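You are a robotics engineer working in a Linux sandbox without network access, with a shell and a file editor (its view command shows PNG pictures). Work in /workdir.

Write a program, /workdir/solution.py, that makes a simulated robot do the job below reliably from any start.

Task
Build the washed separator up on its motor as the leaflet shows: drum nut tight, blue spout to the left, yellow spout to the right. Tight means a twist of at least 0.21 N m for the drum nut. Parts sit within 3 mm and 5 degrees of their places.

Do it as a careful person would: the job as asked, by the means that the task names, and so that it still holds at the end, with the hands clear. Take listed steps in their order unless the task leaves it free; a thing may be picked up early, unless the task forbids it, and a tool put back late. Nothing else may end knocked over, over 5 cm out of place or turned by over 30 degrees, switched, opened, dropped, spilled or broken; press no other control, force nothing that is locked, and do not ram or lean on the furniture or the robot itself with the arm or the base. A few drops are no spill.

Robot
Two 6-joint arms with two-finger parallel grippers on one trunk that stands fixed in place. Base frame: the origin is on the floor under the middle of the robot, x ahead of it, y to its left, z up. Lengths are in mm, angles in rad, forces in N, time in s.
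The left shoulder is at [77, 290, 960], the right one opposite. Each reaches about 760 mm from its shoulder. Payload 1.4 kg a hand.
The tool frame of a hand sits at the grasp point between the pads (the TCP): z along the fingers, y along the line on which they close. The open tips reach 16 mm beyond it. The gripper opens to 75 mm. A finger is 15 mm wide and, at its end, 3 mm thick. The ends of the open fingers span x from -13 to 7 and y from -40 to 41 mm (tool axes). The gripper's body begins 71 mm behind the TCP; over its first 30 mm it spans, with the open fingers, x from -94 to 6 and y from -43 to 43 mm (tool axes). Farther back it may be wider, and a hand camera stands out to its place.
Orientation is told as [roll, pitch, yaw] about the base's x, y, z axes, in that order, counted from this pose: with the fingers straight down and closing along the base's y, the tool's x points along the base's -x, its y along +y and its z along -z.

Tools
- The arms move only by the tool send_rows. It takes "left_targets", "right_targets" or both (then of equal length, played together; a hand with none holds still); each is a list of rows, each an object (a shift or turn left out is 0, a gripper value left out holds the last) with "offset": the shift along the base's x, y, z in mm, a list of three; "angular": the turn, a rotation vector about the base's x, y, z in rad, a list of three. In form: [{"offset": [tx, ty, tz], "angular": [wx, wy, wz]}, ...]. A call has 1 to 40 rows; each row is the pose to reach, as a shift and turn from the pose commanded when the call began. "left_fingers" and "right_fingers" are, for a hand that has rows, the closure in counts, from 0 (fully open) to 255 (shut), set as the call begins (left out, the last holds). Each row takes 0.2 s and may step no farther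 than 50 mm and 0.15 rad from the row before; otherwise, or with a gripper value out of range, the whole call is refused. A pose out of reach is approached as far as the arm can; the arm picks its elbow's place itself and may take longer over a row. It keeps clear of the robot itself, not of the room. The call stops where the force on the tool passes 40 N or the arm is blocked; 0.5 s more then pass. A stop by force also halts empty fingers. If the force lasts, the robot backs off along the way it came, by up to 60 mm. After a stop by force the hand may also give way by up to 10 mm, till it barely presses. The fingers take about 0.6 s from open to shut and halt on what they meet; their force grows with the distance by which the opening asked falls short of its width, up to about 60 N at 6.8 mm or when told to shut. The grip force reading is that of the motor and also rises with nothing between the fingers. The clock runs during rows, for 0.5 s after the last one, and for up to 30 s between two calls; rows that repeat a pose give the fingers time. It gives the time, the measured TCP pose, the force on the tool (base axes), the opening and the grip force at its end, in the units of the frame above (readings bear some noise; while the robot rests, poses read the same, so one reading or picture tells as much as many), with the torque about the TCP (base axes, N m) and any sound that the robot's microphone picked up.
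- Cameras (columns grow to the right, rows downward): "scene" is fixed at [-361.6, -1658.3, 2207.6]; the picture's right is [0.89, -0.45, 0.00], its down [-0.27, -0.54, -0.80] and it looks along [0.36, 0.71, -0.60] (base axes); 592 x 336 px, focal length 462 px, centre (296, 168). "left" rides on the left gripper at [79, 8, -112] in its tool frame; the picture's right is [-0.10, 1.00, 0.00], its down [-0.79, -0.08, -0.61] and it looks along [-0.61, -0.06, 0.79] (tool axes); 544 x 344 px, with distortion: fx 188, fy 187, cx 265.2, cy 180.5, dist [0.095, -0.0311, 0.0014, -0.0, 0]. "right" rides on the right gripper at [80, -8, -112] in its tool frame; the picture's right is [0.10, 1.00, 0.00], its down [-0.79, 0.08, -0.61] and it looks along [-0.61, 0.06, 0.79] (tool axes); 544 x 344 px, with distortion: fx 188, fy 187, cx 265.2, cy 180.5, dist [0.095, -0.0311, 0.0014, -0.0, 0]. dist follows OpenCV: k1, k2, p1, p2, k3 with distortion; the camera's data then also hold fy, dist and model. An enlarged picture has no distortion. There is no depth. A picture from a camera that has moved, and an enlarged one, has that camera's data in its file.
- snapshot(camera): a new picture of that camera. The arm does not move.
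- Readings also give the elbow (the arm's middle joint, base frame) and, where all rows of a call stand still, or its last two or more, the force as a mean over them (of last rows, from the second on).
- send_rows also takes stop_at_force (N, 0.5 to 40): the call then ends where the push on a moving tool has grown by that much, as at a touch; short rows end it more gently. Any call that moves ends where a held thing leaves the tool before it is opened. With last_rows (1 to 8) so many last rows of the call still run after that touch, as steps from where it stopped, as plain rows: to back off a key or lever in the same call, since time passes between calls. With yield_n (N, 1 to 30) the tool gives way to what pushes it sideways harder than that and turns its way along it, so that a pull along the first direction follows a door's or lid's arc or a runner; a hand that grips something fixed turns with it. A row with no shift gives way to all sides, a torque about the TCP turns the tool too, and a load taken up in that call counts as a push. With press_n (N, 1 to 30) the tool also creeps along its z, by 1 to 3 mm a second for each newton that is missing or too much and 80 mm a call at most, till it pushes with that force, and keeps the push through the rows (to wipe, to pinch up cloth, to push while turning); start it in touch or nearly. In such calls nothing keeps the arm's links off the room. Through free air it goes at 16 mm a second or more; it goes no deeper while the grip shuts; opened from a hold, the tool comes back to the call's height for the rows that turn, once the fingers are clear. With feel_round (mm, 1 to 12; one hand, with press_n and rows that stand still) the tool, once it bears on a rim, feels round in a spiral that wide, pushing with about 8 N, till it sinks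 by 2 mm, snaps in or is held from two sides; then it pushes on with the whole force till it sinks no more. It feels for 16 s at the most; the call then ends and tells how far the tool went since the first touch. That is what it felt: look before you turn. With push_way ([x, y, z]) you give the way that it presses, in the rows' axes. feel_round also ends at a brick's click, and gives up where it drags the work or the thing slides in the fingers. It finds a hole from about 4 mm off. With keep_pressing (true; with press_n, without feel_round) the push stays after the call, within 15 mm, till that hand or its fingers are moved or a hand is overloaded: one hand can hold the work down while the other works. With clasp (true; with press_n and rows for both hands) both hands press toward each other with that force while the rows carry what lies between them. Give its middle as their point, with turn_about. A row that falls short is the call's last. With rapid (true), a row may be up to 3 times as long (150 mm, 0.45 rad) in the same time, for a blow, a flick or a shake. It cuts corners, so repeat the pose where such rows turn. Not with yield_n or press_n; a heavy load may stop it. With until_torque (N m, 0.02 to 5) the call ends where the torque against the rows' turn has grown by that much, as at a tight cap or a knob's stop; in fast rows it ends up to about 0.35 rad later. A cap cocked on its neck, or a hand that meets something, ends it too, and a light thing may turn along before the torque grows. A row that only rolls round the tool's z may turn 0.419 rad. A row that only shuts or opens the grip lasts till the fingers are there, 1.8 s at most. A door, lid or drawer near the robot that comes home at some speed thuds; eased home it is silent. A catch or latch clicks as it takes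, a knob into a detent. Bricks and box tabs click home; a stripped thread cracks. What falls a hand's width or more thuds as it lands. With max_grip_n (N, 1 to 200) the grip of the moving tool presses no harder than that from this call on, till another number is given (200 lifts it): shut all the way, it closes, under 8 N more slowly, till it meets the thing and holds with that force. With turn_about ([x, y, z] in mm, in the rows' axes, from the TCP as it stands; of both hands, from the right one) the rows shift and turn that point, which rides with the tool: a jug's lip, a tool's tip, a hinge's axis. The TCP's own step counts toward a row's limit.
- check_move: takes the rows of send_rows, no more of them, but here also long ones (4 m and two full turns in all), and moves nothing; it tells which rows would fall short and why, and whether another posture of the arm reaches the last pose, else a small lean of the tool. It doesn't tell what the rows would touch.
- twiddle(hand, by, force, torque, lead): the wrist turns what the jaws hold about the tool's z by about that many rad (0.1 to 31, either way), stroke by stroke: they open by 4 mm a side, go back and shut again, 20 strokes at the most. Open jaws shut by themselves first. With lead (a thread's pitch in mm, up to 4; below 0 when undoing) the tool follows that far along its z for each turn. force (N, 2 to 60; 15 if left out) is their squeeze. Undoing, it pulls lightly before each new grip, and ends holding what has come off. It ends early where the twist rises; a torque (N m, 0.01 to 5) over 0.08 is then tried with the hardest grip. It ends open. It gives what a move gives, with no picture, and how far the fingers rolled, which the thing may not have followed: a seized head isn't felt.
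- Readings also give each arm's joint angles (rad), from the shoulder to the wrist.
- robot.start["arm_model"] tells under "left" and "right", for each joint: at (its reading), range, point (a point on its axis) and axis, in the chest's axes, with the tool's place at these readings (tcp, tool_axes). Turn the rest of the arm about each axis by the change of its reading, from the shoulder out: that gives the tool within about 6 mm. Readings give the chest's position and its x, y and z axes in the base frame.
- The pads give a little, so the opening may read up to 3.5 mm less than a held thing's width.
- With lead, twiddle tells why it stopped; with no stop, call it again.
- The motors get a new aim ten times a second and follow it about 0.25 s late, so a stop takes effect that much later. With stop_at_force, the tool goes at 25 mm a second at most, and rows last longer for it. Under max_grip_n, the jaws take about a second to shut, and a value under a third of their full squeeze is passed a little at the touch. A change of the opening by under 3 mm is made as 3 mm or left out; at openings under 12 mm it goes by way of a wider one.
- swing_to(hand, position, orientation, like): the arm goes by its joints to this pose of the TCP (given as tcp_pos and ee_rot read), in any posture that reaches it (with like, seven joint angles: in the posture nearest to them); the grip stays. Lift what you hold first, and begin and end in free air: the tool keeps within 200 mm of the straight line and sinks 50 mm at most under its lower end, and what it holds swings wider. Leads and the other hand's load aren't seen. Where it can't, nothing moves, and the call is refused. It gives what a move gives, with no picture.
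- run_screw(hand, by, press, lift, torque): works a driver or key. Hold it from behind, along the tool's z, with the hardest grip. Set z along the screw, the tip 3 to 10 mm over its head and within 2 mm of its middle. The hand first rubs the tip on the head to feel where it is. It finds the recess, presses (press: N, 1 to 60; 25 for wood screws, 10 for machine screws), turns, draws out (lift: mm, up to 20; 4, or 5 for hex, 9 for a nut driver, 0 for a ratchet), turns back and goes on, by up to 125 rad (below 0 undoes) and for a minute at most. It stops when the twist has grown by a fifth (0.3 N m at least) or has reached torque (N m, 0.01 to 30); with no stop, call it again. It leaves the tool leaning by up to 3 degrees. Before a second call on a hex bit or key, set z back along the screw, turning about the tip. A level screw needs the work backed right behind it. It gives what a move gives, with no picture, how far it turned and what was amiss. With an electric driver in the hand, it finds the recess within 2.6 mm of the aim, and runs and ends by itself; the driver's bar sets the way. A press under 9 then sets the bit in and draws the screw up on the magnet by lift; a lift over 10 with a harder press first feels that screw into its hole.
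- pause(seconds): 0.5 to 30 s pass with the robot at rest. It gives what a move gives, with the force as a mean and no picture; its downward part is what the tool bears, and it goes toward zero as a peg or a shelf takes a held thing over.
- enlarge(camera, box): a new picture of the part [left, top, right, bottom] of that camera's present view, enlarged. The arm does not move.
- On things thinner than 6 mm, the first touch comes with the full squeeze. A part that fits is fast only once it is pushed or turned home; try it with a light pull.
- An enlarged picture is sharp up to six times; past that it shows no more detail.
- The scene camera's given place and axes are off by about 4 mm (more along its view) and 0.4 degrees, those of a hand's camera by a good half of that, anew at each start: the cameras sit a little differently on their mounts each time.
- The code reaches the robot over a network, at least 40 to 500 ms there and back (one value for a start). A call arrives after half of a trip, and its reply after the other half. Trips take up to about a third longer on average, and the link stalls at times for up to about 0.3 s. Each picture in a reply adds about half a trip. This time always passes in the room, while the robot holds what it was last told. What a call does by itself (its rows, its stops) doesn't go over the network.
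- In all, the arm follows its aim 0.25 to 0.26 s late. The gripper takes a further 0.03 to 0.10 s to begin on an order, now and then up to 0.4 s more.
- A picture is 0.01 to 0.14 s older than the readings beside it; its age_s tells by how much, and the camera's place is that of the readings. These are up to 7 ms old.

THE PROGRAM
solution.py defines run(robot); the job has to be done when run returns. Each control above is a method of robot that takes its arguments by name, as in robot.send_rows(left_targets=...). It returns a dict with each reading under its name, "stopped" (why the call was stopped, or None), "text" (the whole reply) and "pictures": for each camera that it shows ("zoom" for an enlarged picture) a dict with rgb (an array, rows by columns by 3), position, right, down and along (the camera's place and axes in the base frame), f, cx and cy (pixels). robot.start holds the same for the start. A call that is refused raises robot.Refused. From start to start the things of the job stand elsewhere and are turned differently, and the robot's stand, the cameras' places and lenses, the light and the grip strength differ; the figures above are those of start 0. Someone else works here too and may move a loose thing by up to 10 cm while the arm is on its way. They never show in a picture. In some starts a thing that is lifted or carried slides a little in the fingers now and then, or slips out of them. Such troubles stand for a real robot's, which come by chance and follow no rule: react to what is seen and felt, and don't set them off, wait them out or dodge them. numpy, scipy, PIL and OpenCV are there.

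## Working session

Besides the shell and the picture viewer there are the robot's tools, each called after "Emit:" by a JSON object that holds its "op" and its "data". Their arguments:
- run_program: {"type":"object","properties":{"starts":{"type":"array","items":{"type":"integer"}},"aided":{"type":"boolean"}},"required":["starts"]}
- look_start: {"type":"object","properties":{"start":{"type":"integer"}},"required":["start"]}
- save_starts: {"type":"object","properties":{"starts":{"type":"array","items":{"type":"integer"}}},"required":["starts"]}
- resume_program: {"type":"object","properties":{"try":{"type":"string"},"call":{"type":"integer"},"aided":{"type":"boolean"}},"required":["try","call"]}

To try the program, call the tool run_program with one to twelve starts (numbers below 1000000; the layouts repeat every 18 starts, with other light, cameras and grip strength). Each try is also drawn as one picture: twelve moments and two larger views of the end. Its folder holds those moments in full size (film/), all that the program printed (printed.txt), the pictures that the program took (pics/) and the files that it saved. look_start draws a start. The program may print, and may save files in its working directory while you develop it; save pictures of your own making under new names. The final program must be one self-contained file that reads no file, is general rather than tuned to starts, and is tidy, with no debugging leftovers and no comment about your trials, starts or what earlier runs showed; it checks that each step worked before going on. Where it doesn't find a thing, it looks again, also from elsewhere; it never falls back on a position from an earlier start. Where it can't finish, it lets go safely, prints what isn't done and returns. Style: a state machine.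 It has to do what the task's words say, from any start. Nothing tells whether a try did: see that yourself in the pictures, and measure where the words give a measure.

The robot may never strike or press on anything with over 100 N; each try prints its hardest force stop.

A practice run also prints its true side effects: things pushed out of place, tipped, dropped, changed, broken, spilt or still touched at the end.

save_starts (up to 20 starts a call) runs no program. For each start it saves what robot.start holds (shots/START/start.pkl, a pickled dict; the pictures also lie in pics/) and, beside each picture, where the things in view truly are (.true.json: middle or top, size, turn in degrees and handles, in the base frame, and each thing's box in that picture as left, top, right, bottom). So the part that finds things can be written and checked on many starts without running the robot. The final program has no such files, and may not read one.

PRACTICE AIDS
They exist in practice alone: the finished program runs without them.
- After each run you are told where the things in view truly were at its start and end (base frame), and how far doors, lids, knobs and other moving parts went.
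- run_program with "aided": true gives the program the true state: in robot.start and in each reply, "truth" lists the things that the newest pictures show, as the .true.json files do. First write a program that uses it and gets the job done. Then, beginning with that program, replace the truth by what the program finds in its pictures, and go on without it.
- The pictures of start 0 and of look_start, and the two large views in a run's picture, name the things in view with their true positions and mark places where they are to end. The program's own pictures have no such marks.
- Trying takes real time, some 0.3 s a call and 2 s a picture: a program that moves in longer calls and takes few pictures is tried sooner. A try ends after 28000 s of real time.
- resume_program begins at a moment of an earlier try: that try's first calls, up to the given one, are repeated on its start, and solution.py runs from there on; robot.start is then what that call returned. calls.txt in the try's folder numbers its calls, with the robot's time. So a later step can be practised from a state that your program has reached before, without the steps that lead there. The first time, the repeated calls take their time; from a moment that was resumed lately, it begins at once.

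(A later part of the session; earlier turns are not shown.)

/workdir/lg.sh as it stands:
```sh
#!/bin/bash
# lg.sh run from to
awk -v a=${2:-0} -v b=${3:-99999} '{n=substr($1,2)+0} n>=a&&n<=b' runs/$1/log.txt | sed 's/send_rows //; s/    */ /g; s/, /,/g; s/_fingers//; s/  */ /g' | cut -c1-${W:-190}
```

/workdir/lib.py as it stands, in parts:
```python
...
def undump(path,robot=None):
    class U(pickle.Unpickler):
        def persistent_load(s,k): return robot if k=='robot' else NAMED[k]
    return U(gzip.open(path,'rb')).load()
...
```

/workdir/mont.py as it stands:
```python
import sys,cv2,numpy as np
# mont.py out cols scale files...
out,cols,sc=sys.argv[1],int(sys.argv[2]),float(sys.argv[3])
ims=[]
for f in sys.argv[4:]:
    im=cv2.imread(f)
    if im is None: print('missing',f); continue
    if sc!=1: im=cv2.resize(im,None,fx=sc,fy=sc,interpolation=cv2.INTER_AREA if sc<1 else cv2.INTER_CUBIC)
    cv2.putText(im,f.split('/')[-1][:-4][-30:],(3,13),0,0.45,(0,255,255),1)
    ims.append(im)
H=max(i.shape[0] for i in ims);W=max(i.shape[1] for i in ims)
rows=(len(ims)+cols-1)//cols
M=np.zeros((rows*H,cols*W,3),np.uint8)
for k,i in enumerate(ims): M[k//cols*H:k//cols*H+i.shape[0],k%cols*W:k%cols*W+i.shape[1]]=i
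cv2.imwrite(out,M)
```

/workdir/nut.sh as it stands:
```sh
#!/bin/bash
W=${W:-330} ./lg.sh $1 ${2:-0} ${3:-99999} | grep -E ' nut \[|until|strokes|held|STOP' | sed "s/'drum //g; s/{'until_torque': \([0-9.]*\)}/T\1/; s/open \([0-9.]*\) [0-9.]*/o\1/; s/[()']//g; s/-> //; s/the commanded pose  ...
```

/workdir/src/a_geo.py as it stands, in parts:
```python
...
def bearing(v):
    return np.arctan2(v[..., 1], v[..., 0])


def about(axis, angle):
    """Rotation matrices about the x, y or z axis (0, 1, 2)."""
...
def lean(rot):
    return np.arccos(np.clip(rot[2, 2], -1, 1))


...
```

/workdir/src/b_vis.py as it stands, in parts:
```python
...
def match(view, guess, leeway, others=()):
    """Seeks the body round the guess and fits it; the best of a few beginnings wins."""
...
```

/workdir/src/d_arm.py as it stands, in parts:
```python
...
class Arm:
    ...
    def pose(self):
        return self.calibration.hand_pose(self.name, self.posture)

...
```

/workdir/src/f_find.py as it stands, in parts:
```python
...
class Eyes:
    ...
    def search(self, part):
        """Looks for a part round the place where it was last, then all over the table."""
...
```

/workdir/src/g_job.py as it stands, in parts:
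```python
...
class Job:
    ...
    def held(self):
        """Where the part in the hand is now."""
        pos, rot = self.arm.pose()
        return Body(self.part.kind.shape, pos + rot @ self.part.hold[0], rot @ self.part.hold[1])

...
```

View /workdir/v/a.png

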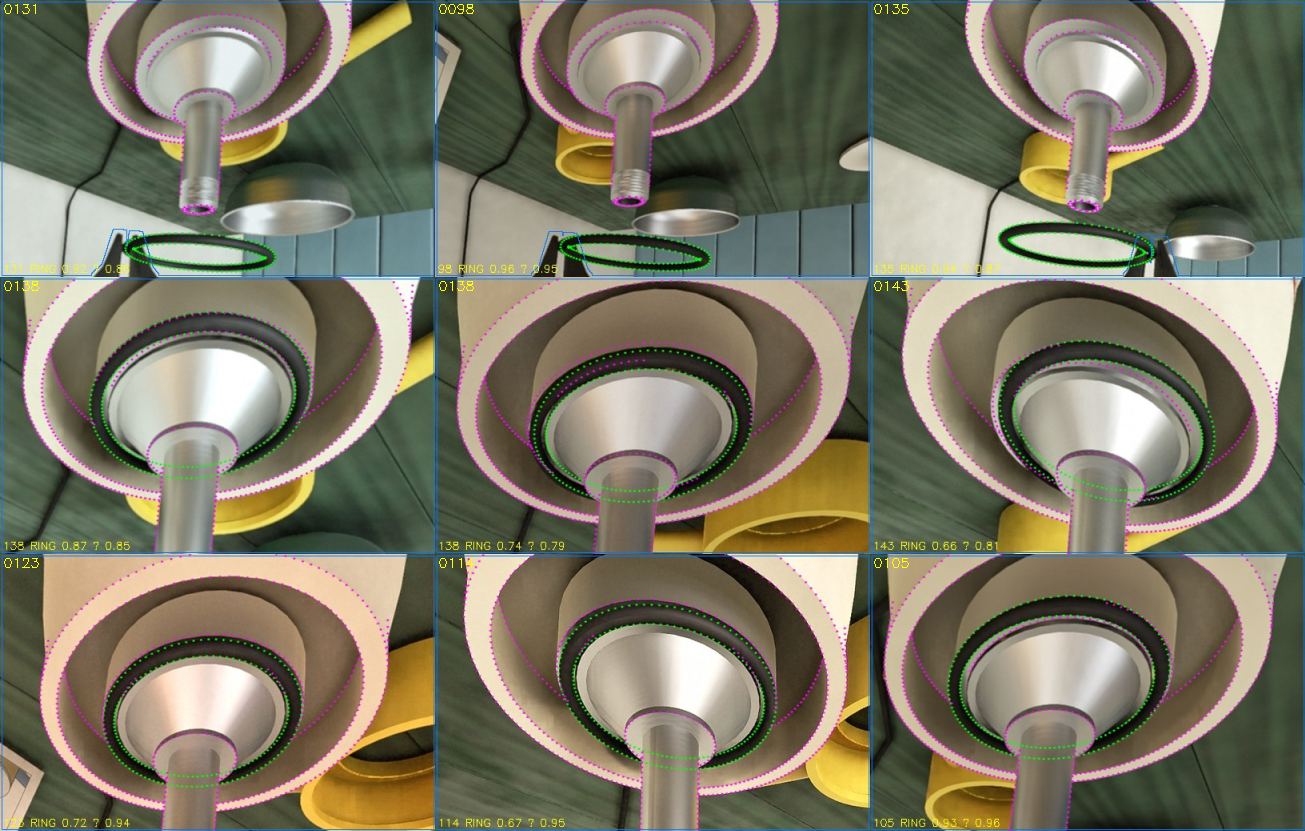

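```bash
cd /workdir; cat > al2.py <<'EOF'
exec(open('/workdir/lib.py').read())
import re
# true position of held part relative to the true motor axis against believed relative to believed goal, before and after the in-hand fit
for d in sorted(glob.glob('/workdir/runs/'+sys.argv[1]+'*')):
    L=open(d+'/log.txt').read().split('\n')
    base=[re.search(r'true \[(.*?)\]',l).group(1) for l in L if '== choose drum base' in l]
    for i,l in enumerate(L):
        if re.match(r'\[\d+ \S+ == insert '+sys.argv[2],l):
            n=int(l.split()[0][1:]); name=sys.argv[2].split()[-1]
            try: j1=undump(f'{d}/s/{n:04d}_insert_{name}.pkl'); j0=undump(f'{d}/s/{n-1:04d}_align_{name}.pkl')
            except Exception as e: continue
            t=np.array(re.search(r'true \[(.*?)\]',l).group(1).split(','),float); ax=np.array(base[-1].split(','),float)
            z=np.array(re.search(r' z\[(.*?)\]',l).group(1).split(','),float)
            sh=j1.part.kind.shape
            tr=np.r_[t[:2]-ax[:2],z.mean()-730-j1.part.seat-sh.top/2]
            R=about(2,bearing(j1.plan.put_rot[:,1])-np.pi/2)
            pos,rot=j1.arm.pose(); b0=pos+rot@j0.part.hold[0]; b1=j1.held().pos
            print(d[-7:],j1.arm.name[0],round(lean(rot)/DEG),'before',((tr-(b0-j1.goal.pos))@R).round(1),'after',((tr-(b1-j1.goal.pos))@R).round(1), 'goal-true',((j1.goal.pos-ax)@R)[:2].round(1))
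EOF
python3 al2.py 033 "rubber ring"
```

```text
start23 r 44 before [-0.7 -0.1  1.7] after [-1.5 -0.4 -0.2] goal-true [0.2 0.9]
start24 r 44 before [ 0.4 -0.4 -2.1] after [-0.8 -0.6  0.1] goal-true [ 2.2 -0.5]
start26 r 48 before [-1.3 -0.4  0.6] after [-4.5 -2.1  0.6] goal-true [ 2.5 -1.1]
start27 r 28 before [2.4 0.  1.3] after [-0.4 -0.6 -0.1] goal-true [ 2.1 -0.8]
start28 r 48 before [-3.9  0.4 -0.6] after [-3.4 -1.  -0.2] goal-true [-0.1  1.3]
start29 r 44 before [-1.3 -1.1  0.2] after [-3.3 -2.   0.3] goal-true [0.3 0.2]
start30 r 44 before [-1.5  1.4  0.4] after [-3.2  2.1  0.4] goal-true [-0.7 -1.5]
start31 r 43 before [-2.4 -0.5 -0.1] after [-3.  -1.4  0.5] goal-true [ 0.1 -0.3]
start32 r 48 before [-1.2 -1.1  0.9] after [-3.9 -2.   0.1] goal-true [2.2 1.6]
start33 r 44 before [ 2.  -0.7  0.7] after [-0.7  0.3 -0.1] goal-true [ 4.6 -1.7]
start34 r 48 before [-0.1 -0.8  1.9] after [-1.8 -1.4 -0.4] goal-true [ 2.4 -2.2]
start43 r 48 before [-0.5 -0.2  0.1] after [-2.6 -1.   0. ] goal-true [ 2.7 -0.1]
```

```bash
cd /workdir; W=200 ./lg.sh 033_start34 72 150 | grep -vE 'fit (MOTOR|RING)' | awk '/plan drum base|plan cone/{p=1} /plan rubber/{p=0} p' | grep -vE 'send_rows|^\S+ \S+ [lr] 2 ->' | head -70
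```

```text
[84 110s] plan drum base left 0 (-22,20) (-15,20) 0.8 
[84 110s] == approach drum base believed [366. 182.9 727.5] true [369.0,185.0,771.0] z[730.0,813.0] tilt 0 yaw -94.0
[85 114s] l 11 {'left': 126} -> [366.7,183.6,872.3] F [0.7,0.1,0.7] M [-0.03,0.0,0.0] open 37.9 0.1 left joints allow a turn about the tool's z of: [2.094,-2.094]
[86 114s] fit BASE sup 0.97 col 1.00 n 255 at [369. 184.3 729.1] d [2.9 1.4 1.6] tilt [-0.2 0.1] sd [0.1 0.07 0.19]
[87 116s] l 4 -> [368.8,183.6,834.9] F [0.0,0.1,-0.2] M [0.0,-0.04,0.03] open 37.9 0.0 left joints allow a turn about the tool's z of: [2.094,-2.094]
[88 116s] fit BASE sup 0.97 col 1.00 n 292 at [369. 185. 728.6] d [ 0.1 0.7 -0.5] tilt [-0.2 0.1] sd [0.08 0.06 0.13]
[88 116s] == grasp drum base believed [369. 185. 728.6] true [369.0,185.0,771.0] z[730.0,813.0] tilt 0 yaw -94.0
[89 118s] l 7 -> [366.6,183.4,796.4] F [0.4,-0.7,0.4] M [0.0,0.02,0.04] open 37.9 0.1 left joints allow a turn about the tool's z of: [2.094,-2.094]
[90 119s] l 1 {'max_grip_n': 60,'left': 255} -> [366.7,183.6,796.1] F [1.4,0.2,1.7] M [0.02,0.07,0.02] open 17.0 51.8 left joints allow a turn about the tool's z of: [2.094,-2.094]
[91 121s] l 5 -> [363.2,185.9,817.7] F [0.7,0.1,-1.9] M [0.02,-0.01,-0.04] open 17.0 52.4 left joints allow a turn about the tool's z of: [2.094,-2.094]
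[91 121s] == carry drum base believed [364.4 187.1 749.8] true [365.0,187.0,792.0] z[750.0,835.0] tilt 1 yaw -94.0
[92 124s] l 11 -> [538.9,151.6,916.8] F [-1.1,0.5,-3.4] M [-0.02,0.03,0.02] open 17.0 51.6 left joints allow a turn about the tool's z of: [2.094,-2.094]
[92 124s] == align drum base believed [539.9 151.8 848.2] true [541.0,151.0,891.0] z[848.0,934.0] tilt 1 yaw -87.0
[93 124s] fit BASE sup 0.88 col 1.00 n 170 at [540.5 151.5 848.2] d [ 0.8 -0.5 0.1] tilt [ 1. -0.3] sd [0.15 0.1 0.17]
[93 124s] held drum base 0.88 [ 0.9 -0.3 -0.22] [ 0.99 -0.34]
[93 124s] fit STACK sup 0.88 col 1.00 n 208 at [545.5 149.9 727.6] d [0.4 0. 0.1] tilt [-0.1 0. ] sd [0.54 0.34 0.19]
[93 124s] axis [0.27 0.09 0.13]
[93 124s] == insert drum base believed [540.5 151.5 848.2] true [541.0,151.0,891.0] z[848.0,934.0] tilt 1 yaw -87.0
[94 126s] l 3 -> [537.9,151.2,904.9] F [0.3,1.0,-1.6] M [0.0,0.0,-0.01] open 17.0 51.9 left joints allow a turn about the tool's z of: [2.094,-2.094]
[96 128s] hover [-0.02 0.07 -0.1 ]
[97 130s] l 3 -> [542.1,150.2,902.1] F [0.2,-0.1,-2.3] M [0.01,0.04,0.03] open 17.0 52.2 left joints allow a turn about the tool's z of: [2.094,-2.094]
[97 130s] at mouth [-0.09 0.01 -0. ]
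[98 131s] l 5 -> [543.1,149.6,884.7] F [0.9,-0.1,-0.8] M [-0.04,0.01,-0.05] open 17.0 52.1 left joints allow a turn about the tool's z of: [2.094,-2.094]
[98 131s] inserted 4.5 [ 0.86 -0.41 -3.41]
[98 131s] == seat drum base believed [545.7 149.8 816.2] true [545.0,150.0,859.0] z[816.0,901.0] tilt 1 yaw -87.0
[99 133s] l 3 -> [543.1,149.6,884.2] F [-0.8,-0.2,1.7] M [-0.01,0.02,-0.01] open 17.0 51.8 left joints allow a turn about the tool's z of: [2.094,-2.094]
[99 133s] inserted -2.0 [ 0.86 -0.4 2.58]
[99 133s] == release drum base believed [545.8 149.8 815.7] true [545.0,150.0,859.0] z[817.0,901.0] tilt 1 yaw -87.0
[100 134s] l 1 {'left': 126} -> [543.7,149.3,883.7] F [0.3,-0.4,-0.2] M [-0.03,0.03,0.03] open 38.2 0.1 left joints allow a turn about the tool's z of: [2.094,-2.094]
[101 136s] l 6 -> [547.0,147.9,941.6] F [-1.0,0.9,0.0] M [0.01,-0.01,0.0] open 38.2 0.1 left joints allow a turn about the tool's z of: [2.094,-2.094]
[101 136s] == check drum base believed [545.4 150. 815.1] true [545.0,150.0,858.0] z[817.0,900.0] tilt 0 yaw -87.0
[102 136s] fit BASE sup 0.94 col 1.00 n 245 at [544.5 149.8 815.5] d [-0.8 -0.3 0.4] tilt [-0.2 0.1] sd [0.12 0.07 0.19]
[102 136s] fit STACK sup 0.96 col 0.92 n 329 at [544.8 149.3 727.1] d [-0.2 -0.6 -0.4] tilt [-0. 0.] sd [0.32 0.24 0.16]
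[102 136s] sits drum base [-0.27 0.38 0.94] 0.2 0.0 0.94 245
[102 136s] == choose drum base believed [545.1 149.9 815. ] true [545.0,150.0,858.0] z[817.0,900.0] tilt 0 yaw -87.0
[123 171s] plan cone disc left 0 (-22,44) (-15,44) 2.1 
[123 171s] == approach cone disc believed [576.5 -98.7 747. ] true [575.0,-98.0,758.0] z[750.0,767.0] tilt 0 yaw -92.0
[124 177s] r 23 -> [308.4,-472.6,1032.5] F [0.1,-0.5,0.9] M [-0.03,-0.02,0.01] open 14.6 0.1 right joints allow a turn about the tool's z of: [2.094,-2.094]
[125 182s] l 23 {'left': 17} -> [571.0,-103.0,842.2] F [-1.8,1.0,0.5] M [-0.03,-0.01,-0.01] open 70.1 0.1 left joints allow a turn about the tool's z of: [2.269,-1.745]
[126 182s] fit DISC sup 0.88 col 0.83 n 260 at [577.9 -98.7 749.4] d [1.4 0. 2.4] tilt [ 0.3 -0.1] sd [0.15 0.08 0.11]
[127 184s] l 4 -> [573.7,-103.2,805.6] F [0.2,-0.2,0.8] M [0.02,0.0,0.0] open 70.1 0.0 left joints allow a turn about the tool's z of: [2.269,-1.745]
[128 184s] fit DISC sup 0.82 col 0.76 n 309 at [578.7 -98. 749.1] d [ 0.8 0.7 -0.3] tilt [ 0.2 -0. ] sd [0.13 0.07 0.06]
[128 184s] == grasp cone disc believed [578.7 -98. 749.1] true [575.0,-98.0,758.0] z[750.0,767.0] tilt 0 yaw -92.0
[129 186s] l 6 -> [574.5,-103.8,773.3] F [0.1,0.5,-0.6] M [0.0,0.04,0.0] open 70.1 0.0 left joints allow a turn about the tool's z of: [2.269,-1.745]
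[135 194s] l 1 {'max_grip_n': 20,'left': 255} -> [569.1,-100.4,761.6] F [-0.4,0.1,-0.1] M [-0.03,0.0,0.02] open 57.1 20.1 left joints allow a turn about the tool's z of: [2.269,-1.745]
[136 195s] l 6 -> [567.9,-99.3,790.2] F [0.2,0.0,0.5] M [-0.01,0.02,0.02] open 57.1 19.5 left joints allow a turn about the tool's z of: [2.269,-1.745]
[136 195s] == carry cone disc believed [576.8 -96.5 777.5] true [574.0,-97.0,787.0] z[778.0,796.0] tilt 1 yaw -92.0
[137 199s] l 12 -> [536.8,150.1,927.1] F [0.5,0.0,0.9] M [0.0,0.0,-0.03] open 57.1 19.8 left joints allow a turn about the tool's z of: [2.094,-2.094]
[137 199s] == align cone disc believed [542.7 149.6 917. ] true [541.0,149.0,928.0] z[920.0,937.0] tilt 0 yaw -84.0
[138 199s] fit DISC sup 0.84 col 0.76 n 118 at [541.8 150.3 918.4] d [-0.3 0.2 1.6] tilt [-0.2 -0.1] sd [0.92 0.35 0.13]
[138 199s] held cone disc 0.84 [0.86 0.14 1.36] [-0.18 -0.06]
[138 199s] fit STACK sup 0.73 col 0.74 n 636 at [546.4 150.1 726.8] d [ 0.3 -0.2 -0.2] tilt [0.3 0.1] sd [0.26 0.16 0.1 ]
[138 199s] axis [ 1.05 -0.02 -0.16]
[138 199s] == insert cone disc believed [541.8 150.3 918.4] true [541.0,149.0,928.0] z[920.0,937.0] tilt 0 yaw -84.0
[139 201s] l 4 -> [538.3,149.7,912.2] F [0.8,0.8,-0.6] M [0.0,0.01,-0.01] open 57.1 20.2 left joints allow a turn about the tool's z of: [2.094,-2.094]
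[140 202s] hover [-0.87 -0.73 -1.28]
[141 203s] l 4 -> [540.4,149.7,893.8] F [0.9,0.1,-0.2] M [-0.01,0.02,0.03] open 57.1 19.7 left joints allow a turn about the tool's z of: [2.094,-2.094]
[142 204s] at mouth [-0.53 -0.19 -1.44]
[143 206s] l 5 -> [541.8,149.0,879.2] F [-1.6,0.8,-0.1] M [0.0,0.0,0.03] open 57.1 19.6 left joints allow a turn about the tool's z of: [2.094,-2.094]
[143 206s] inserted 40.0 [ 0.3 -0.75 -3. ]
[143 206s] == seat cone disc believed [547.4 149.6 870.8] true [546.0,150.0,881.0] z[872.0,890.0] tilt 1 yaw -84.0
[144 208s] l 7 -> [542.5,149.4,857.2] F [-0.3,0.4,1.3] M [0.0,0.0,0.01] open 57.1 20.0 left joints allow a turn about the tool's z of: [2.094,-2.094]
[144 208s] inserted 12 [ 0.91 -0.33 3.07]
[144 208s] == release cone disc believed [548.1 150. 848.9] true [547.0,150.0,859.0] z[850.0,868.0] tilt 1 yaw -84.0
[145 210s] l 1 {'left': 17} -> [542.8,148.9,855.0] F [-0.2,0.7,0.4] M [-0.03,0.05,0.02] open 70.1 0.0 left joints allow a turn about the tool's z of: [2.094,-2.094]
[146 212s] l 8 -> [542.8,150.2,919.5] F [0.3,-0.2,0.7] M [0.03,-0.02,-0.01] open 70.1 0.2 left joints allow a turn about the tool's z of: [2.094,-1.92]
[146 212s] == check cone disc believed [547.1 150.4 833.8] true [545.0,150.0,848.0] z[836.0,860.0] tilt 6 yaw -84.0
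[147 212s] fit DISC sup 0.69 col 1.00 n 215 at [546.2 151.9 838.2] d [-1. 1.5 4.3] tilt [ 0.2 -5.8] sd [0.24 0.09 0.16]
[147 212s] fit STACK sup 0.67 col 0.79 n 698 at [546.9 150.1 726.8] d [ 0.8 -0.3 -0.2] tilt [0. 0.1] sd [0.25 0.17 0.1 ]
[147 212s] sits cone disc [-0.81 1.63 4.34] 5.8 0.0 0.69 215
```

View /workdir/runs/033_start34/film.png

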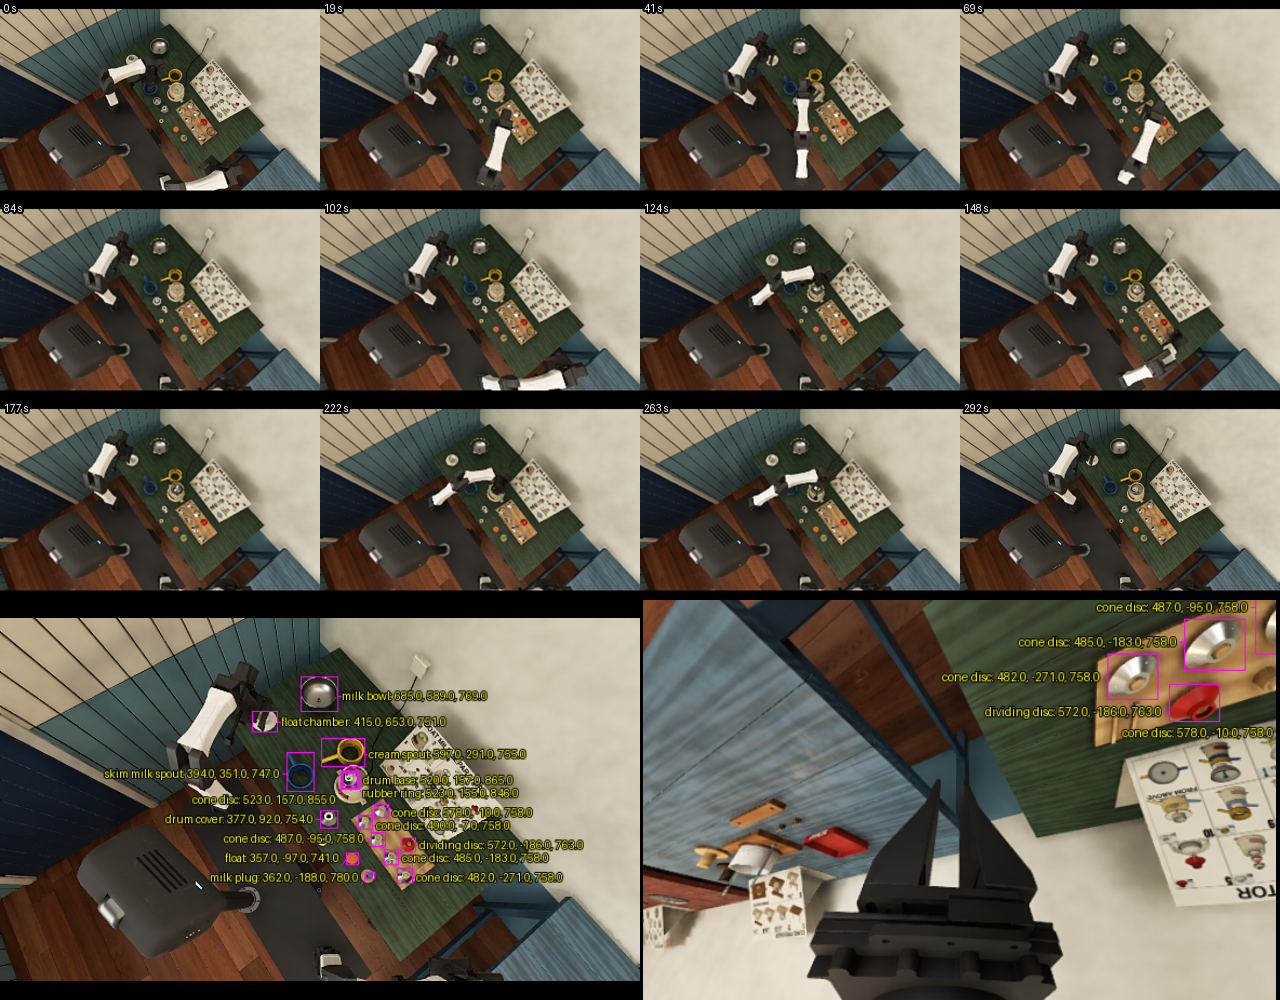

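```bash
cd /workdir; for s in 29 31 28 24 43 32; do echo "## $s"; W=165 ./lg.sh 033_start$s | grep -B3 -E 'TROUBLE' | grep -E 'sits|TROUB|== (check|recover)|felt' ; W=165 ./lg.sh 033_start$s | grep -E '== recover' | sed 's/believed/b/'| head -3; done; for s in 23 24 43 27 28 29 31 32; do echo "## $s"; grep -h -E "sits (cone|divi|drum cover)" runs/033_start$s/log.txt | sed -E 's/.*sits (.)[a-z]* [a-z]+ \[ *[-0-9.]+ +[-0-9.]+ +([-0-9.]+) *\] ([0-9.]+).*/\1:\2,\3/' | tr '\n' ' '; echo; done
```

```text
## 29
[297 409s] sits dividing disc [0.52 0.92 3.31] 6.0 0.0 0.91 228
[297 409s] TROUBLE the dividing disc does not sit right
[501 797s] TROUBLE the blue spout is not in the hand
[556 869s] sits yellow spout [ 0.41 -0.63 -0.12] 0.1 -17.5 0.89 379
[556 869s] TROUBLE the yellow spout does not sit right
[575 894s] sits yellow spout [ 0.21 0.18 -2.56] 0.1 -22.2 0.94 385
[575 894s] TROUBLE the yellow spout does not sit right
[601 928s] sits yellow spout [ 0.26 -0.08 -2.06] 0.1 -17.1 0.94 379
[601 928s] TROUBLE the yellow spout does not sit right
[622 955s] sits yellow spout [ 1.04 -1.16 -2.53] 0.1 -24.0 0.94 382
[622 955s] TROUBLE the yellow spout does not sit right
[643 982s] sits yellow spout [ 0.23 -0.08 -0.69] 0.1 -16.0 0.97 383
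[643 982s] TROUBLE the yellow spout does not sit right
[664 1010s] sits yellow spout [ 1.69 -0.62 -1.53] 0.1 -23.5 0.9 383
[664 1010s] TROUBLE the yellow spout does not sit right
[297 409s] == recover dividing disc b [546.4 101.3 857.7] true [545.0,101.0,870.0] z[854.0,887.0] tilt 5 yaw -56.0
[501 797s] == recover blue spout b [400.1 288.6 755.4] true [410.0,324.0,747.0] z[730.0,764.0] tilt 0 yaw 71.0
[556 869s] == recover yellow spout b [545.4 99.5 856.4] true [544.0,60.0,882.0] z[857.0,907.0] tilt 0 yaw -92.0
## 31
[281 409s] sits dividing disc [-3.14 0.39 4.06] 5.7 0.0 0.93 244
[281 409s] TROUBLE the dividing disc does not sit right
[281 409s] == recover dividing disc b [543.7 101.7 858. ] true [544.0,101.0,870.0] z[853.0,887.0] tilt 5 yaw -61.0
## 28
[125 170s] sits cone disc [-0.21 0.72 4.22] 6.5 0.0 0.86 198
[125 170s] TROUBLE the cone disc does not sit right
[319 464s] felt -2.0 [ 1.96 -0.13 4.85]
[320 468s] felt -2.0 [ 1.79 -0.04 5.06]
[320 468s] TROUBLE the drum cover does not go home
[125 170s] == recover cone disc b [493.7 151.3 839.8] true [495.0,149.0,848.0] z[836.0,860.0] tilt 6 yaw -91.0
[320 468s] == recover drum cover b [495.7 150.8 840.1] true [497.0,151.0,864.0] z[840.0,889.0] tilt 0 yaw -87.0
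## 24
[82 123s] TROUBLE the drum base is not where it was
[593 1075s] sits milk plug [ 3.03 -1.46 -1.57] 1.1 0.0 0.84 119
[593 1075s] TROUBLE the milk plug does not sit right
[82 123s] == recover drum base b [545.9 100.9 728.8] true [442.0,208.0,771.0] z[730.0,813.0] tilt 0 yaw -177.0
[593 1075s] == recover milk plug b [546.3 98.5 938.8] true [544.0,100.0,985.0] z[940.0,1030.0] tilt 0 yaw -54.0
## 43
[446 677s] TROUBLE the drum nut does not get tight
[644 1004s] sits milk bowl [3.11 0.53 0.06] 0.2 0.0 0.82 331
[644 1004s] TROUBLE the milk bowl does not sit right
[446 677s] == recover drum nut 
[644 1004s] == recover milk bowl b [551.2 102.7 933.6] true [548.0,101.0,974.0] z[935.0,1013.0] tilt 0 yaw -86.0
## 32
[307 419s] TROUBLE the drum cover is not where it was
[566 885s] sits float [ 2.61 1.78 -1.54] 0.4 0.0 0.86 80
[566 885s] TROUBLE the float does not sit right
[307 419s] == recover drum cover b [544.6 151.9 730.1] true [384.0,42.0,754.0] z[730.0,778.0] tilt 0 yaw -159.0
[566 885s] == recover float b [547. 154.4 910.2] true [547.0,152.0,922.0] z[911.0,933.0] tilt 0 yaw -109.0
## 23
c:3.13,4.5 c:2.34,2.3 c:1.92,2.4 c:2.07,2.3 c:2.09,2.5 c:1.87,2.5 d:1.26,0.5 d:1.39,0.1 
## 24
c:1.47,0.2 c:1.53,0.1 c:1.57,0.1 c:1.37,0.2 c:1.31,0.1 c:1.01,0.3 d:1.27,0.3 d:1.41,0.3 
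## 43
c:3.59,5.5 c:3.41,5.1 c:3.41,5.1 c:3.43,5.0 c:3.5,4.7 c:3.43,4.9 d:2.84,5.7 d:1.97,0.7 
## 27
c:2.06,0.3 c:2.05,0.2 c:1.9,0.2 c:1.7,0.2 c:1.93,0.2 c:1.47,0.4 d:1.51,0.5 d:1.38,0.2 
## 28
c:4.22,6.5 c:3.48,5.5 c:3.66,5.0 c:2.85,5.1 c:3.34,5.1 c:3.42,5.0 c:2.94,5.0 d:3.08,5.6 d:2.16,0.2 
## 29
c:3.79,5.7 c:3.48,5.4 c:3.63,5.3 c:3.28,3.2 c:3.76,5.4 c:3.6,5.1 d:3.31,6.0 d:3.71,5.5 d:1.94,1.3 
## 31
c:3.61,5.5 c:3.24,5.3 c:3.12,5.1 c:3.04,5.0 c:2.93,5.0 c:3.39,5.1 d:4.06,5.7 d:3.57,4.5 d:1.92,0.8 
## 32
c:3.13,4.6 c:2.85,4.2 c:2.99,4.1 c:1.38,0.3 c:1.05,0.0 c:1.05,0.2 d:1.05,0.4 d:1.29,0.2 
```

```bash
cd /workdir; W=190 ./lg.sh 033_start26 | sed 's/ [a-z]* joints allow.*//' | grep -B14 -A22 'TROUBLE the arm was' | grep -vE '^\S+ \S+ [lr] 2 ->'
```

```text
[85 106s] == choose motor 
[85 106s] plan drum base left 0 (-22,24) (-15,24) 1.0 
[85 106s] == approach drum base believed [366. 179.3 728.8] true [366.0,181.0,771.0] z[730.0,813.0] tilt 0 yaw 87.0
[86 109s] r 10 -> [306.0,-479.6,1036.3] F [0.7,0.2,-0.2] M [-0.01,0.03,0.04] open 75.0 0.0
[87 112s] l 12 {'left': 126} -> [363.1,186.5,867.1] F [-1.4,0.2,0.4] M [0.02,-0.01,-0.02] open 38.0 0.0
[88 112s] fit BASE sup 0.97 col 1.00 n 254 at [367.2 179.8 729.9] d [1.2 0.5 1. ] tilt [-0.2 -0. ] sd [0.11 0.08 0.19]
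[89 114s] l 5 -> [365.2,186.6,830.1] F [0.5,0.4,0.4] M [0.03,-0.01,0.03] open 38.0 0.0
[90 114s] fit BASE sup 0.97 col 1.00 n 294 at [367.1 180.3 728.8] d [-0.1 0.5 -1.1] tilt [-0.2 0. ] sd [0.09 0.06 0.12]
[90 114s] == grasp drum base believed [367.1 180.3 728.8] true [366.0,181.0,771.0] z[730.0,813.0] tilt 0 yaw 87.0
[91 116s] l 7 -> [364.9,187.9,791.0] F [0.2,-0.4,0.0] M [0.0,-0.02,0.02] open 38.0 0.0
[92 117s] l 1 {'max_grip_n': 60,'left': 255} -> [364.5,187.6,790.5] F [0.3,-0.2,0.1] M [0.03,-0.03,0.0] open 17.2 52.8
[93 118s] l 5 -> [360.2,189.0,810.7] F [-0.2,1.1,-2.8] M [0.0,0.02,0.0] open 17.2 52.6
[93 118s] == carry drum base believed [361.2 182.2 748.1] true [362.0,183.0,791.0] z[749.0,834.0] tilt 1 yaw 87.0
[94 120s] l 11 -> [451.4,158.9,924.2] F [0.4,-0.7,0.1] M [0.04,-0.04,0.02] open 0.0 40.7 STOP stopped in row 6 (left hand): the held thing left the tool; the commanded pose is now the measur
[94 120s] TROUBLE the arm was stopped: stopped in row 6 (left hand): the held thing left the tool; the commanded pose is now the measured one
[94 120s] == recover drum base believed [452.5 151.2 862. ] true [396.0,134.0,771.0] z[730.0,813.0] tilt 0 yaw 57.0
[95 121s] l 1 {'left': 126} -> [451.2,158.5,924.0] F [-0.7,-0.9,0.3] M [0.0,0.0,0.03] open 38.0 0.1
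[96 124s] l 8 -> [450.8,157.7,974.7] F [-1.3,-0.1,-0.2] M [-0.01,0.0,0.02] open 38.0 0.0
[96 124s] == choose drum base believed [546.3 149.3 728.8] true [396.0,134.0,771.0] z[730.0,813.0] tilt 0 yaw 57.0
[96 124s] == search drum base believed [546.4 149.4 728.8] true [396.0,134.0,771.0] z[730.0,813.0] tilt 0 yaw 57.0
[97 125s] l 4 {'left': 0} -> [417.2,182.2,918.6] F [-0.4,-0.3,0.2] M [-0.01,0.02,0.02] open 75.0 0.0
[99 125s] fit BASE sup 0.94 col 1.00 n 306 at [396.9 133.3 729.7] d [ 0.3 -0.3 -0.3] tilt [-0.1 0.1] sd [0.06 0.08 0.2 ]
[99 125s] == choose drum base believed [397.1 133.1 728.7] true [396.0,134.0,771.0] z[730.0,813.0] tilt 0 yaw 57.0
[99 125s] plan drum base left 0 (-30,24) (-15,24) 1.0 
[99 125s] == approach drum base believed [397.1 133.1 728.7] true [396.0,134.0,771.0] z[730.0,813.0] tilt 0 yaw 57.0
[100 128s] l 6 {'left': 126} -> [396.2,141.5,867.2] F [0.4,-0.2,-0.5] M [-0.03,0.01,-0.01] open 38.0 0.1
[101 128s] fit BASE sup 0.96 col 1.00 n 254 at [397.2 132.8 729.6] d [ 0.1 -0.3 0.8] tilt [-0.3 0.1] sd [0.1 0.08 0.19]
[102 130s] l 5 -> [395.5,141.3,829.4] F [0.1,1.7,0.0] M [0.04,0.02,-0.02] open 38.0 0.1
[103 130s] fit BASE sup 0.98 col 1.00 n 293 at [397.2 132.3 729.2] d [ 0. -0.5 -0.3] tilt [-0.3 0.1] sd [0.09 0.07 0.12]
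[103 130s] == grasp drum base believed [397.2 132.3 729.2] true [396.0,134.0,771.0] z[730.0,813.0] tilt 0 yaw 57.0
[104 132s] l 7 -> [395.7,141.1,790.5] F [0.6,0.4,0.8] M [0.04,0.0,0.03] open 38.0 0.1
[108 137s] l 1 {'max_grip_n': 60,'left': 255} -> [396.6,139.6,791.2] F [0.7,-0.6,0.4] M [-0.04,0.01,0.02] open 17.2 53.0
[109 138s] l 5 -> [391.7,142.1,809.3] F [0.0,0.6,-1.4] M [0.0,0.01,-0.01] open 17.2 52.8
[109 138s] == carry drum base believed [391.2 135.1 747.2] true [390.0,137.0,789.0] z[747.0,831.0] tilt 1 yaw 57.0
```

```bash
cd /workdir; W=190 ./lg.sh 033_start29 495 560 | sed 's/ [a-z]* joints allow.*//' | grep -vE '^\S+ \S+ [lr] 2 ->' | grep -E 'fit|==|tube|plan|TROU|max_grip' | head -40; python3 mont.py v/a.png 2 1 runs/033_start29/v/0556.jpg runs/033_start29/v/0575.jpg runs/033_start29/v/049[5-9].jpg
```

```text
[500 795s] l 1 {'max_grip_n': 60,'left': 255} -> [392.7,342.1,760.6] F [0.4,-0.9,0.3] M [0.05,-0.02,0.0] open 5.6 54.9
[501 797s] TROUBLE the blue spout is not in the hand
[501 797s] == recover blue spout believed [400.1 288.6 755.4] true [410.0,324.0,747.0] z[730.0,764.0] tilt 0 yaw 71.0
[503 800s] == choose blue spout believed [544.6 100.4 729.9] true [410.0,324.0,747.0] z[730.0,764.0] tilt 0 yaw 71.0
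[503 800s] == search blue spout believed [544.7 100.4 729.9] true [410.0,324.0,747.0] z[730.0,764.0] tilt 0 yaw 71.0
[506 802s] fit SKIM_SPOUT sup 0.95 col 1.00 n 273 at [397.6 287.2 730.6] d [0. 0.1 0.4] tilt [-0.1 -0.1] sd [0.19 0.15 0.29]
[506 802s] == choose blue spout believed [397.8 287.2 729.9] true [410.0,324.0,747.0] z[730.0,764.0] tilt 0 yaw 71.0
[506 802s] plan blue spout left -1 (-40,28) (-24,28) 1.4 
[506 802s] == approach blue spout believed [397.8 287.2 729.9] true [410.0,324.0,747.0] z[730.0,764.0] tilt 0 yaw 71.0
[508 806s] fit SKIM_SPOUT sup 0.98 col 1.00 n 334 at [397.7 287.4 729.9] d [-0.1 0.2 -0. ] tilt [-0.1 0.1] sd [0.13 0.07 0.11]
[510 808s] fit SKIM_SPOUT sup 0.99 col 0.88 n 313 at [397.6 287.8 729.5] d [-0.1 0.4 -0.5] tilt [-0. 0.1] sd [0.14 0.06 0.1 ]
[510 808s] == grasp blue spout believed [397.6 287.8 729.5] true [410.0,324.0,747.0] z[730.0,764.0] tilt 0 yaw 71.0
[513 812s] l 1 {'max_grip_n': 60,'left': 255} -> [357.2,248.6,758.4] F [-0.1,0.5,-1.0] M [-0.04,-0.01,-0.02] open 5.6 55.3
[514 813s] == carry blue spout believed [395.1 288.6 752.7] true [408.0,324.0,770.0] z[752.0,788.0] tilt 1 yaw 71.0
[515 817s] == align blue spout believed [544.7 103.6 918.6] true [548.0,142.0,936.0] z[917.0,954.0] tilt 1 yaw 87.0
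[516 817s] fit SKIM_SPOUT sup 0.99 col 0.67 n 295 at [545.5 103.2 918.6] d [ 0.8 -0.6 0.2] tilt [ 0.8 -0.4] sd [0.17 0.08 0.1 ]
[516 817s] tube -3.022889756541126 -1.119586344867822
[516 817s] fit STACK sup 0.69 col 0.74 n 271 at [545.1 99.8 729.1] d [ 0.4 -0.6 -0.8] tilt [0.1 0.1] sd [0.64 0.33 0.23]
[516 817s] == insert blue spout believed [545.5 103.2 918.6] true [548.0,142.0,936.0] z[917.0,954.0] tilt 1 yaw 87.0
[524 828s] == seat blue spout believed [545.7 98.3 828.6] true [545.0,137.0,846.0] z[829.0,863.0] tilt 0 yaw 90.0
[530 834s] == release blue spout believed [546.3 98.8 829.7] true [546.0,138.0,847.0] z[830.0,865.0] tilt 0 yaw 90.0
[532 838s] == check blue spout believed [545.3 99.9 828.1] true [546.0,138.0,846.0] z[829.0,863.0] tilt 0 yaw 90.0
[533 838s] fit SKIM_SPOUT sup 0.99 col 0.91 n 333 at [545.5 98.6 828.9] d [ 0.2 -1.3 0.8] tilt [0. 0.] sd [0.12 0.05 0.09]
[533 838s] fit STACK sup 0.57 col 0.73 n 355 at [545.6 99.9 731.5] d [ 0.9 -0.5 1.6] tilt [-0.1 -0.1] sd [0.43 0.26 0.17]
[533 838s] == choose blue spout believed [544.7 100.4 828.9] true [546.0,138.0,846.0] z[829.0,863.0] tilt 0 yaw 90.0
[533 838s] plan yellow spout left 1 (33,32) (-32,32) 1.5 
[533 838s] == approach yellow spout believed [591.5 289.7 729.9] true [626.0,272.0,755.0] z[730.0,780.0] tilt 0 yaw -27.0
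[535 841s] fit CREAM_SPOUT sup 0.79 col 0.41 n 375 at [591.7 290.8 729.9] d [0.2 1. 0. ] tilt [ 0.1 -0.2] sd [0.13 0.07 0.1 ]
[537 843s] fit CREAM_SPOUT sup 0.78 col 0.44 n 367 at [591.6 290.7 729.5] d [-0.1 -0.1 -0.4] tilt [ 0.2 -0.1] sd [0.12 0.06 0.08]
[537 843s] == grasp yellow spout believed [591.6 290.7 729.5] true [626.0,272.0,755.0] z[730.0,780.0] tilt 0 yaw -27.0
[540 848s] l 1 {'max_grip_n': 60,'left': 255} -> [560.3,334.5,774.4] F [0.3,-1.0,0.2] M [0.03,0.05,0.01] open 5.3 54.2
[541 849s] == carry yellow spout believed [589.9 290.8 749.7] true [622.0,271.0,775.0] z[749.0,801.0] tilt 1 yaw -29.0
[542 854s] == align yellow spout believed [545.2 101.5 913.6] true [541.0,63.0,938.0] z[911.0,965.0] tilt 1 yaw -94.0
[543 854s] fit CREAM_SPOUT sup 0.92 col 0.68 n 291 at [543.3 102.8 913.6] d [-1.3 1.2 0.2] tilt [ 1. -0.4] sd [0.07 0.16 0.09]
[543 854s] tube None -1.5031917802900399
[543 854s] fit STACK sup 0.70 col 0.19 n 307 at [545.7 99.7 730. ] d [ 1. -0.7 0.1] tilt [ 0.1 -0.2] sd [0.38 0.51 0.26]
[543 854s] == insert yellow spout believed [543.3 102.8 913.6] true [541.0,63.0,938.0] z[911.0,965.0] tilt 1 yaw -94.0
[549 862s] == seat yellow spout believed [546.7 98.9 857.2] true [545.0,60.0,882.0] z[856.0,908.0] tilt 1 yaw -92.0
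[553 867s] == release yellow spout believed [545.9 99.4 856.6] true [544.0,60.0,882.0] z[857.0,907.0] tilt 0 yaw -92.0
[555 869s] == check yellow spout believed [545.5 99.7 856.5] true [544.0,60.0,882.0] z[857.0,907.0] tilt 0 yaw -92.0
missing runs/033_start29/v/049[5-9].jpg[ WARN:0@0.014] global loadsave.cpp:275 findDecoder imread_('runs/033_start29/v/049[5-9].jpg'): can't open/read file: check file path/integrity
```

View /workdir/v/a.png

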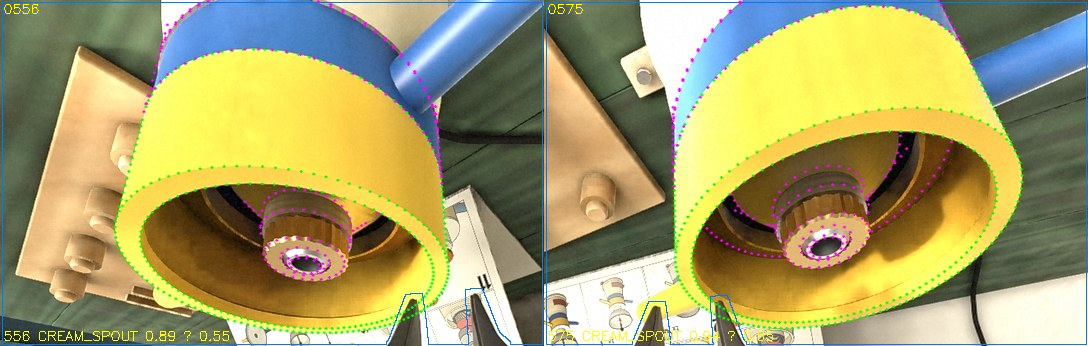

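```bash
cd /workdir; W=170 ./lg.sh 033_start33 | sed 's/ [a-z]* joints allow.*//' | grep -B22 -A12 'TROUBLE the cone disc is not in the hand' | head -50; for s in 23 43; do ./nut.sh 033_start$s | sed 's/ [a-z]* joints allow.*//' | awk '/strokes/{p=1} p' | cut -c1-210 | grep -E 'strokes|nut \[|STOP' | head -14; done
```

```text
[157 231s] inserted 37.0 [-0.64 -0.76 2.04]
[157 231s] == seat cone disc believed [546.9 98.5 877.9] true [546.0,100.0,888.0] z[878.0,897.0] tilt 2 yaw -38.0
[158 233s] r 7 -> [547.4,98.1,863.0] F [-0.6,-0.8,0.0] M [-0.03,0.02,0.0] open 56.3 18.8
[158 233s] inserted 12 [-0.49 -0.72 1.15]
[158 233s] == release cone disc believed [547. 98.5 852. ] true [546.0,100.0,862.0] z[852.0,872.0] tilt 2 yaw -38.0
[159 234s] r 1 {'right': 17} -> [547.2,98.0,862.0] F [-0.1,0.3,0.5] M [-0.01,0.02,0.02] open 70.3 0.1
[160 236s] r 8 -> [548.9,96.1,927.4] F [2.1,2.6,0.2] M [-0.03,0.01,-0.04] open 70.3 0.0
[160 236s] == check cone disc believed [547.5 99.2 838.9] true [545.0,100.0,848.0] z[840.0,857.0] tilt 0 yaw -39.0
[161 236s] fit DISC sup 0.73 col 1.00 n 212 at [549.2 99.4 841. ] d [1.7 0.2 2. ] tilt [-0.2 -0.1] sd [0.17 0.14 0.12]
[161 236s] fit STACK sup 0.84 col 0.79 n 708 at [549.6 99.8 729.1] d [ 1.3 -2. 1.1] tilt [0. 0.2] sd [0.23 0.21 0.1 ]
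[161 236s] sits cone disc [-0.41 -0.72 1.88] 0.2 0.0 0.73 212
[161 236s] == choose cone disc believed [548.3 101.8 838. ] true [545.0,100.0,848.0] z[840.0,857.0] tilt 0 yaw -39.0
[161 236s] plan cone disc right 0 (30,48) (37,48) 2.2 
[161 236s] == approach cone disc believed [ 532.9 -253.5 748. ] true [527.0,-254.0,758.0] z[750.0,767.0] tilt 0 yaw -83.0
[162 241s] r 14 {'right': 17} -> [529.5,-257.0,825.0] F [1.2,0.6,0.0] M [0.0,0.01,0.01] open 70.3 0.1
[163 241s] fit DISC sup 0.85 col 0.86 n 261 at [ 530.4 -257.4 750.4] d [-2.5 -3.9 2.4] tilt [0.4 0.9] sd [0.15 0.1 0.1 ]
[164 242s] r 4 -> [526.9,-259.4,789.2] F [0.3,0.4,0.5] M [-0.03,0.0,-0.02] open 70.3 0.1
[165 242s] fit DISC sup 0.85 col 0.68 n 341 at [ 530.6 -256.9 750.4] d [0.2 0.5 0. ] tilt [0.3 0.9] sd [0.13 0.09 0.05]
[165 242s] == grasp cone disc believed [ 530.6 -256.9 750.4] true [527.0,-254.0,758.0] z[750.0,767.0] tilt 0 yaw -83.0
[166 245s] r 6 -> [526.0,-257.4,758.4] F [-0.4,-0.2,-0.1] M [0.01,0.0,0.03] open 70.3 0.1
[167 246s] r 2 -> [527.8,-258.0,756.6] F [0.6,0.7,0.1] M [0.01,-0.01,-0.01] open 70.3 0.0
[168 248s] r 1 {'max_grip_n': 20,'right': 255} -> [530.3,-257.5,760.2] F [1.2,0.1,-0.6] M [-0.02,-0.01,-0.01] open 44.4 0.5 STOP stopped in row 1 (right hand): the held t
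[168 248s] TROUBLE the cone disc is not in the hand
[168 248s] == recover cone disc believed [ 533.6 -257. 754.1] true [525.0,-253.0,767.0] z[731.0,803.0] tilt 49 yaw -101.0
[169 249s] r 1 {'right': 17} -> [530.0,-257.2,760.3] F [0.8,0.3,-1.0] M [-0.01,-0.04,0.03] open 70.4 0.0
[170 251s] r 7 -> [530.2,-257.2,805.0] F [-0.8,0.9,-1.2] M [0.03,0.0,0.0] open 70.4 0.1
[170 251s] == choose cone disc believed [548.3 101.8 728. ] true [545.0,99.0,845.0] z[837.0,854.0] tilt 0 yaw -76.0
[170 251s] == search cone disc believed [547.2 100.5 729.6] true [545.0,99.0,845.0] z[837.0,854.0] tilt 0 yaw -76.0
[171 254s] r 12 {'right': 0} -> [493.8,-268.9,925.0] F [-0.9,0.4,-0.1] M [0.03,0.01,0.02] open 75.0 0.1
[173 254s] fit DISC sup 0.29 col 0.83 n 170 at [ 718.5 -257.7 754.6] d [3.8 1.9 5.1] tilt [-0.1 -0.1] sd [1.67 0.25 1.21]
[174 254s] fit DISC sup 0.28 col 0.75 n 156 at [ 746.2 -264.2 731.6] d [ 2. -6.9 1.7] tilt [0.4 0.3] sd [3.31 0.37 2.51]
[175 258s] r 8 {'right': 0} -> [509.4,-289.7,925.1] F [-0.4,-0.2,0.5] M [0.01,-0.03,0.01] open 75.0 0.1
[177 258s] fit DISC sup 0.40 col 0.94 n 62 at [561.1 663.3 729.7] d [-0.8 -0.1 -1. ] tilt [0.1 0.1] sd [ 2.81 26.87 7.14]
[178 258s] fit DISC sup 0.17 col 1.00 n 109 at [370.2 597.4 752.4] d [2.1 0.5 2.4] tilt [0. 0.2] sd [ 1.69 20.61 5.15]
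[179 263s] r 13 {'right': 0} -> [493.9,-245.1,922.0] F [1.0,-0.4,0.7] M [-0.03,0.0,-0.03] open 75.0 0.1
[295 488s] strokes right [ 38.61 81.36 8.02 12.89 -101.71]
[310 518s] nut [-1.99 -0.18 11.21] [base,-1.0,817.0,0,cover,138.0,839.0,0]
[316 530s] l 18 T0.2 [444.8,203.8,906.6] F [0.6,0.6,-1.4] M [0.02,-0.02,0.02] o30.6 | O,[447.3,195.4,849.2],[0.1,0.1,-0.5],[0.06,-0.04,0.01] STOP stopped in row 14 left hand: the torque grew by the amount asked
[320 535s] nut [ 1.25 -0.38 8.49] [base,2.0,817.0,0,cover,137.0,839.0,0]
[323 543s] l 18 T0.2 [443.6,204.4,904.0] F [-0.7,0.5,0.1] M [0.01,0.03,0.02] o30.1 | O,[447.4,194.4,848.8],[-0.5,0.4,-0.8],[0.01,0.0,0.01] STOP stopped in row 14 left hand: the torque grew by the amount asked; 
[328 549s] nut [1.87 0.08 7.48] [base,5.0,817.0,0,cover,137.0,839.0,1]
[331 558s] l 18 T0.2 [444.9,202.9,903.9] F [-0.3,-0.4,0.2] M [0.0,0.0,0.0] o30.6 | O,[446.8,194.4,848.7],[0.2,1.1,-0.6],[0.02,-0.01,-0.02] STOP stopped in row 14 left hand: the torque grew by the amount asked; 
[335 564s] nut [1.75 0.26 7.07] [base,6.0,817.0,0,cover,136.0,839.0,1]
[367 656s] l 18 T0.2 [443.9,203.6,905.3] F [-0.7,0.9,-0.3] M [0.07,-0.07,-0.03] o30.1 | O,[446.6,195.2,849.1],[-0.2,-0.7,-1.5],[-0.02,-0.03,-0.03] STOP stopped in row 15 left hand: the torque grew by the amount
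[371 662s] nut [ 2.21 -0.02 2.46] [base,11.0,817.0,0,cover,136.0,839.0,0]
[378 683s] l 18 T0.2 [444.1,204.2,904.2] F [-0.1,0.7,-0.6] M [0.02,-0.01,0.0] o30.6 | O,[446.6,194.4,848.2],[0.2,1.1,-0.3],[0.01,-0.01,-0.03] STOP stopped in row 14 left hand: the torque grew by the amount aske
[382 689s] nut [ 2.42 -0.03 1.51] [base,12.0,817.0,0,cover,136.0,839.0,0]
[407 758s] sits drum nut [-1.17 0.71 5.89] 2.5 0.0 0.78 215
[407 758s] strokes right [ 38.61 81.36 8.02 12.89 -101.71]
[331 449s] strokes right [ 46.39 81.36 24.06 21.31 -74.95]
[345 476s] nut [0.11 0.17 9.51] [base,152.0,817.0,0,cover,-47.0,839.0,1]
[349 484s] l 15 T0.2 [546.3,96.2,912.9] F [0.4,-0.8,0.1] M [0.11,-0.09,-0.08] o30.8 | O,[553.0,90.3,835.9],[0.7,0.6,1.5],[-0.02,0.13,0.02] STOP stopped in row 10 left hand: the torque grew by the amount asked; 
[353 488s] nut [ 1.92 -0.22 7.97] [base,152.0,817.0,0,cover,-48.0,839.0,1]
[364 518s] l 15 T0.2 [550.1,94.7,912.8] F [1.3,-0.4,1.3] M [0.11,-0.04,-0.08] o30.2 | O,[553.9,89.4,835.7],[-0.2,1.4,-0.2],[-0.09,0.02,0.07] STOP stopped in row 15 left hand: the torque grew by the amount asked
[368 524s] nut [ 2. -0.71 6.63] [base,151.0,817.0,0,cover,-48.0,839.0,1]
[375 542s] l 15 T0.2 [547.4,95.7,913.1] F [1.3,-1.6,1.1] M [0.1,-0.01,-0.09] o30.2 | O,[554.0,89.3,835.6],[0.3,0.0,0.7],[-0.07,0.02,0.03] STOP stopped in row 10 left hand: the torque grew by the amount asked; 
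[379 546s] nut [ 2.03 -0.72 6.24] [base,150.0,817.0,0,cover,-48.0,839.0,1]
[390 562s] l 15 T0.2 [546.1,96.5,912.7] F [1.3,-0.4,1.3] M [0.09,0.03,-0.1] o30.2 | O,[554.1,89.0,835.8],[0.5,0.3,-0.1],[-0.06,0.03,0.02] STOP stopped in row 11 left hand: the torque grew by the amount asked; 
[394 567s] nut [ 1.8 -0.64 6.22] [base,149.0,817.0,0,cover,-49.0,839.0,1]
[433 662s] l 15 T0.2 [543.7,94.5,910.6] F [-1.5,0.9,-1.8] M [0.14,-0.03,-0.09] o29.8 | O,[554.0,89.2,835.4],[0.0,0.8,-0.2],[-0.15,0.02,0.01] STOP stopped in row 3 left hand: the torque grew by the amount asked;
[437 667s] nut [ 1.16 -0.35 2.99] [base,148.0,817.0,0,cover,-49.0,839.0,1]
[457 698s] sits drum nut [-0.48 0.06 4.12] 1.2 0.0 0.83 198
[457 698s] strokes right [ 46.39 81.36 24.06 21.31 -74.95]
```

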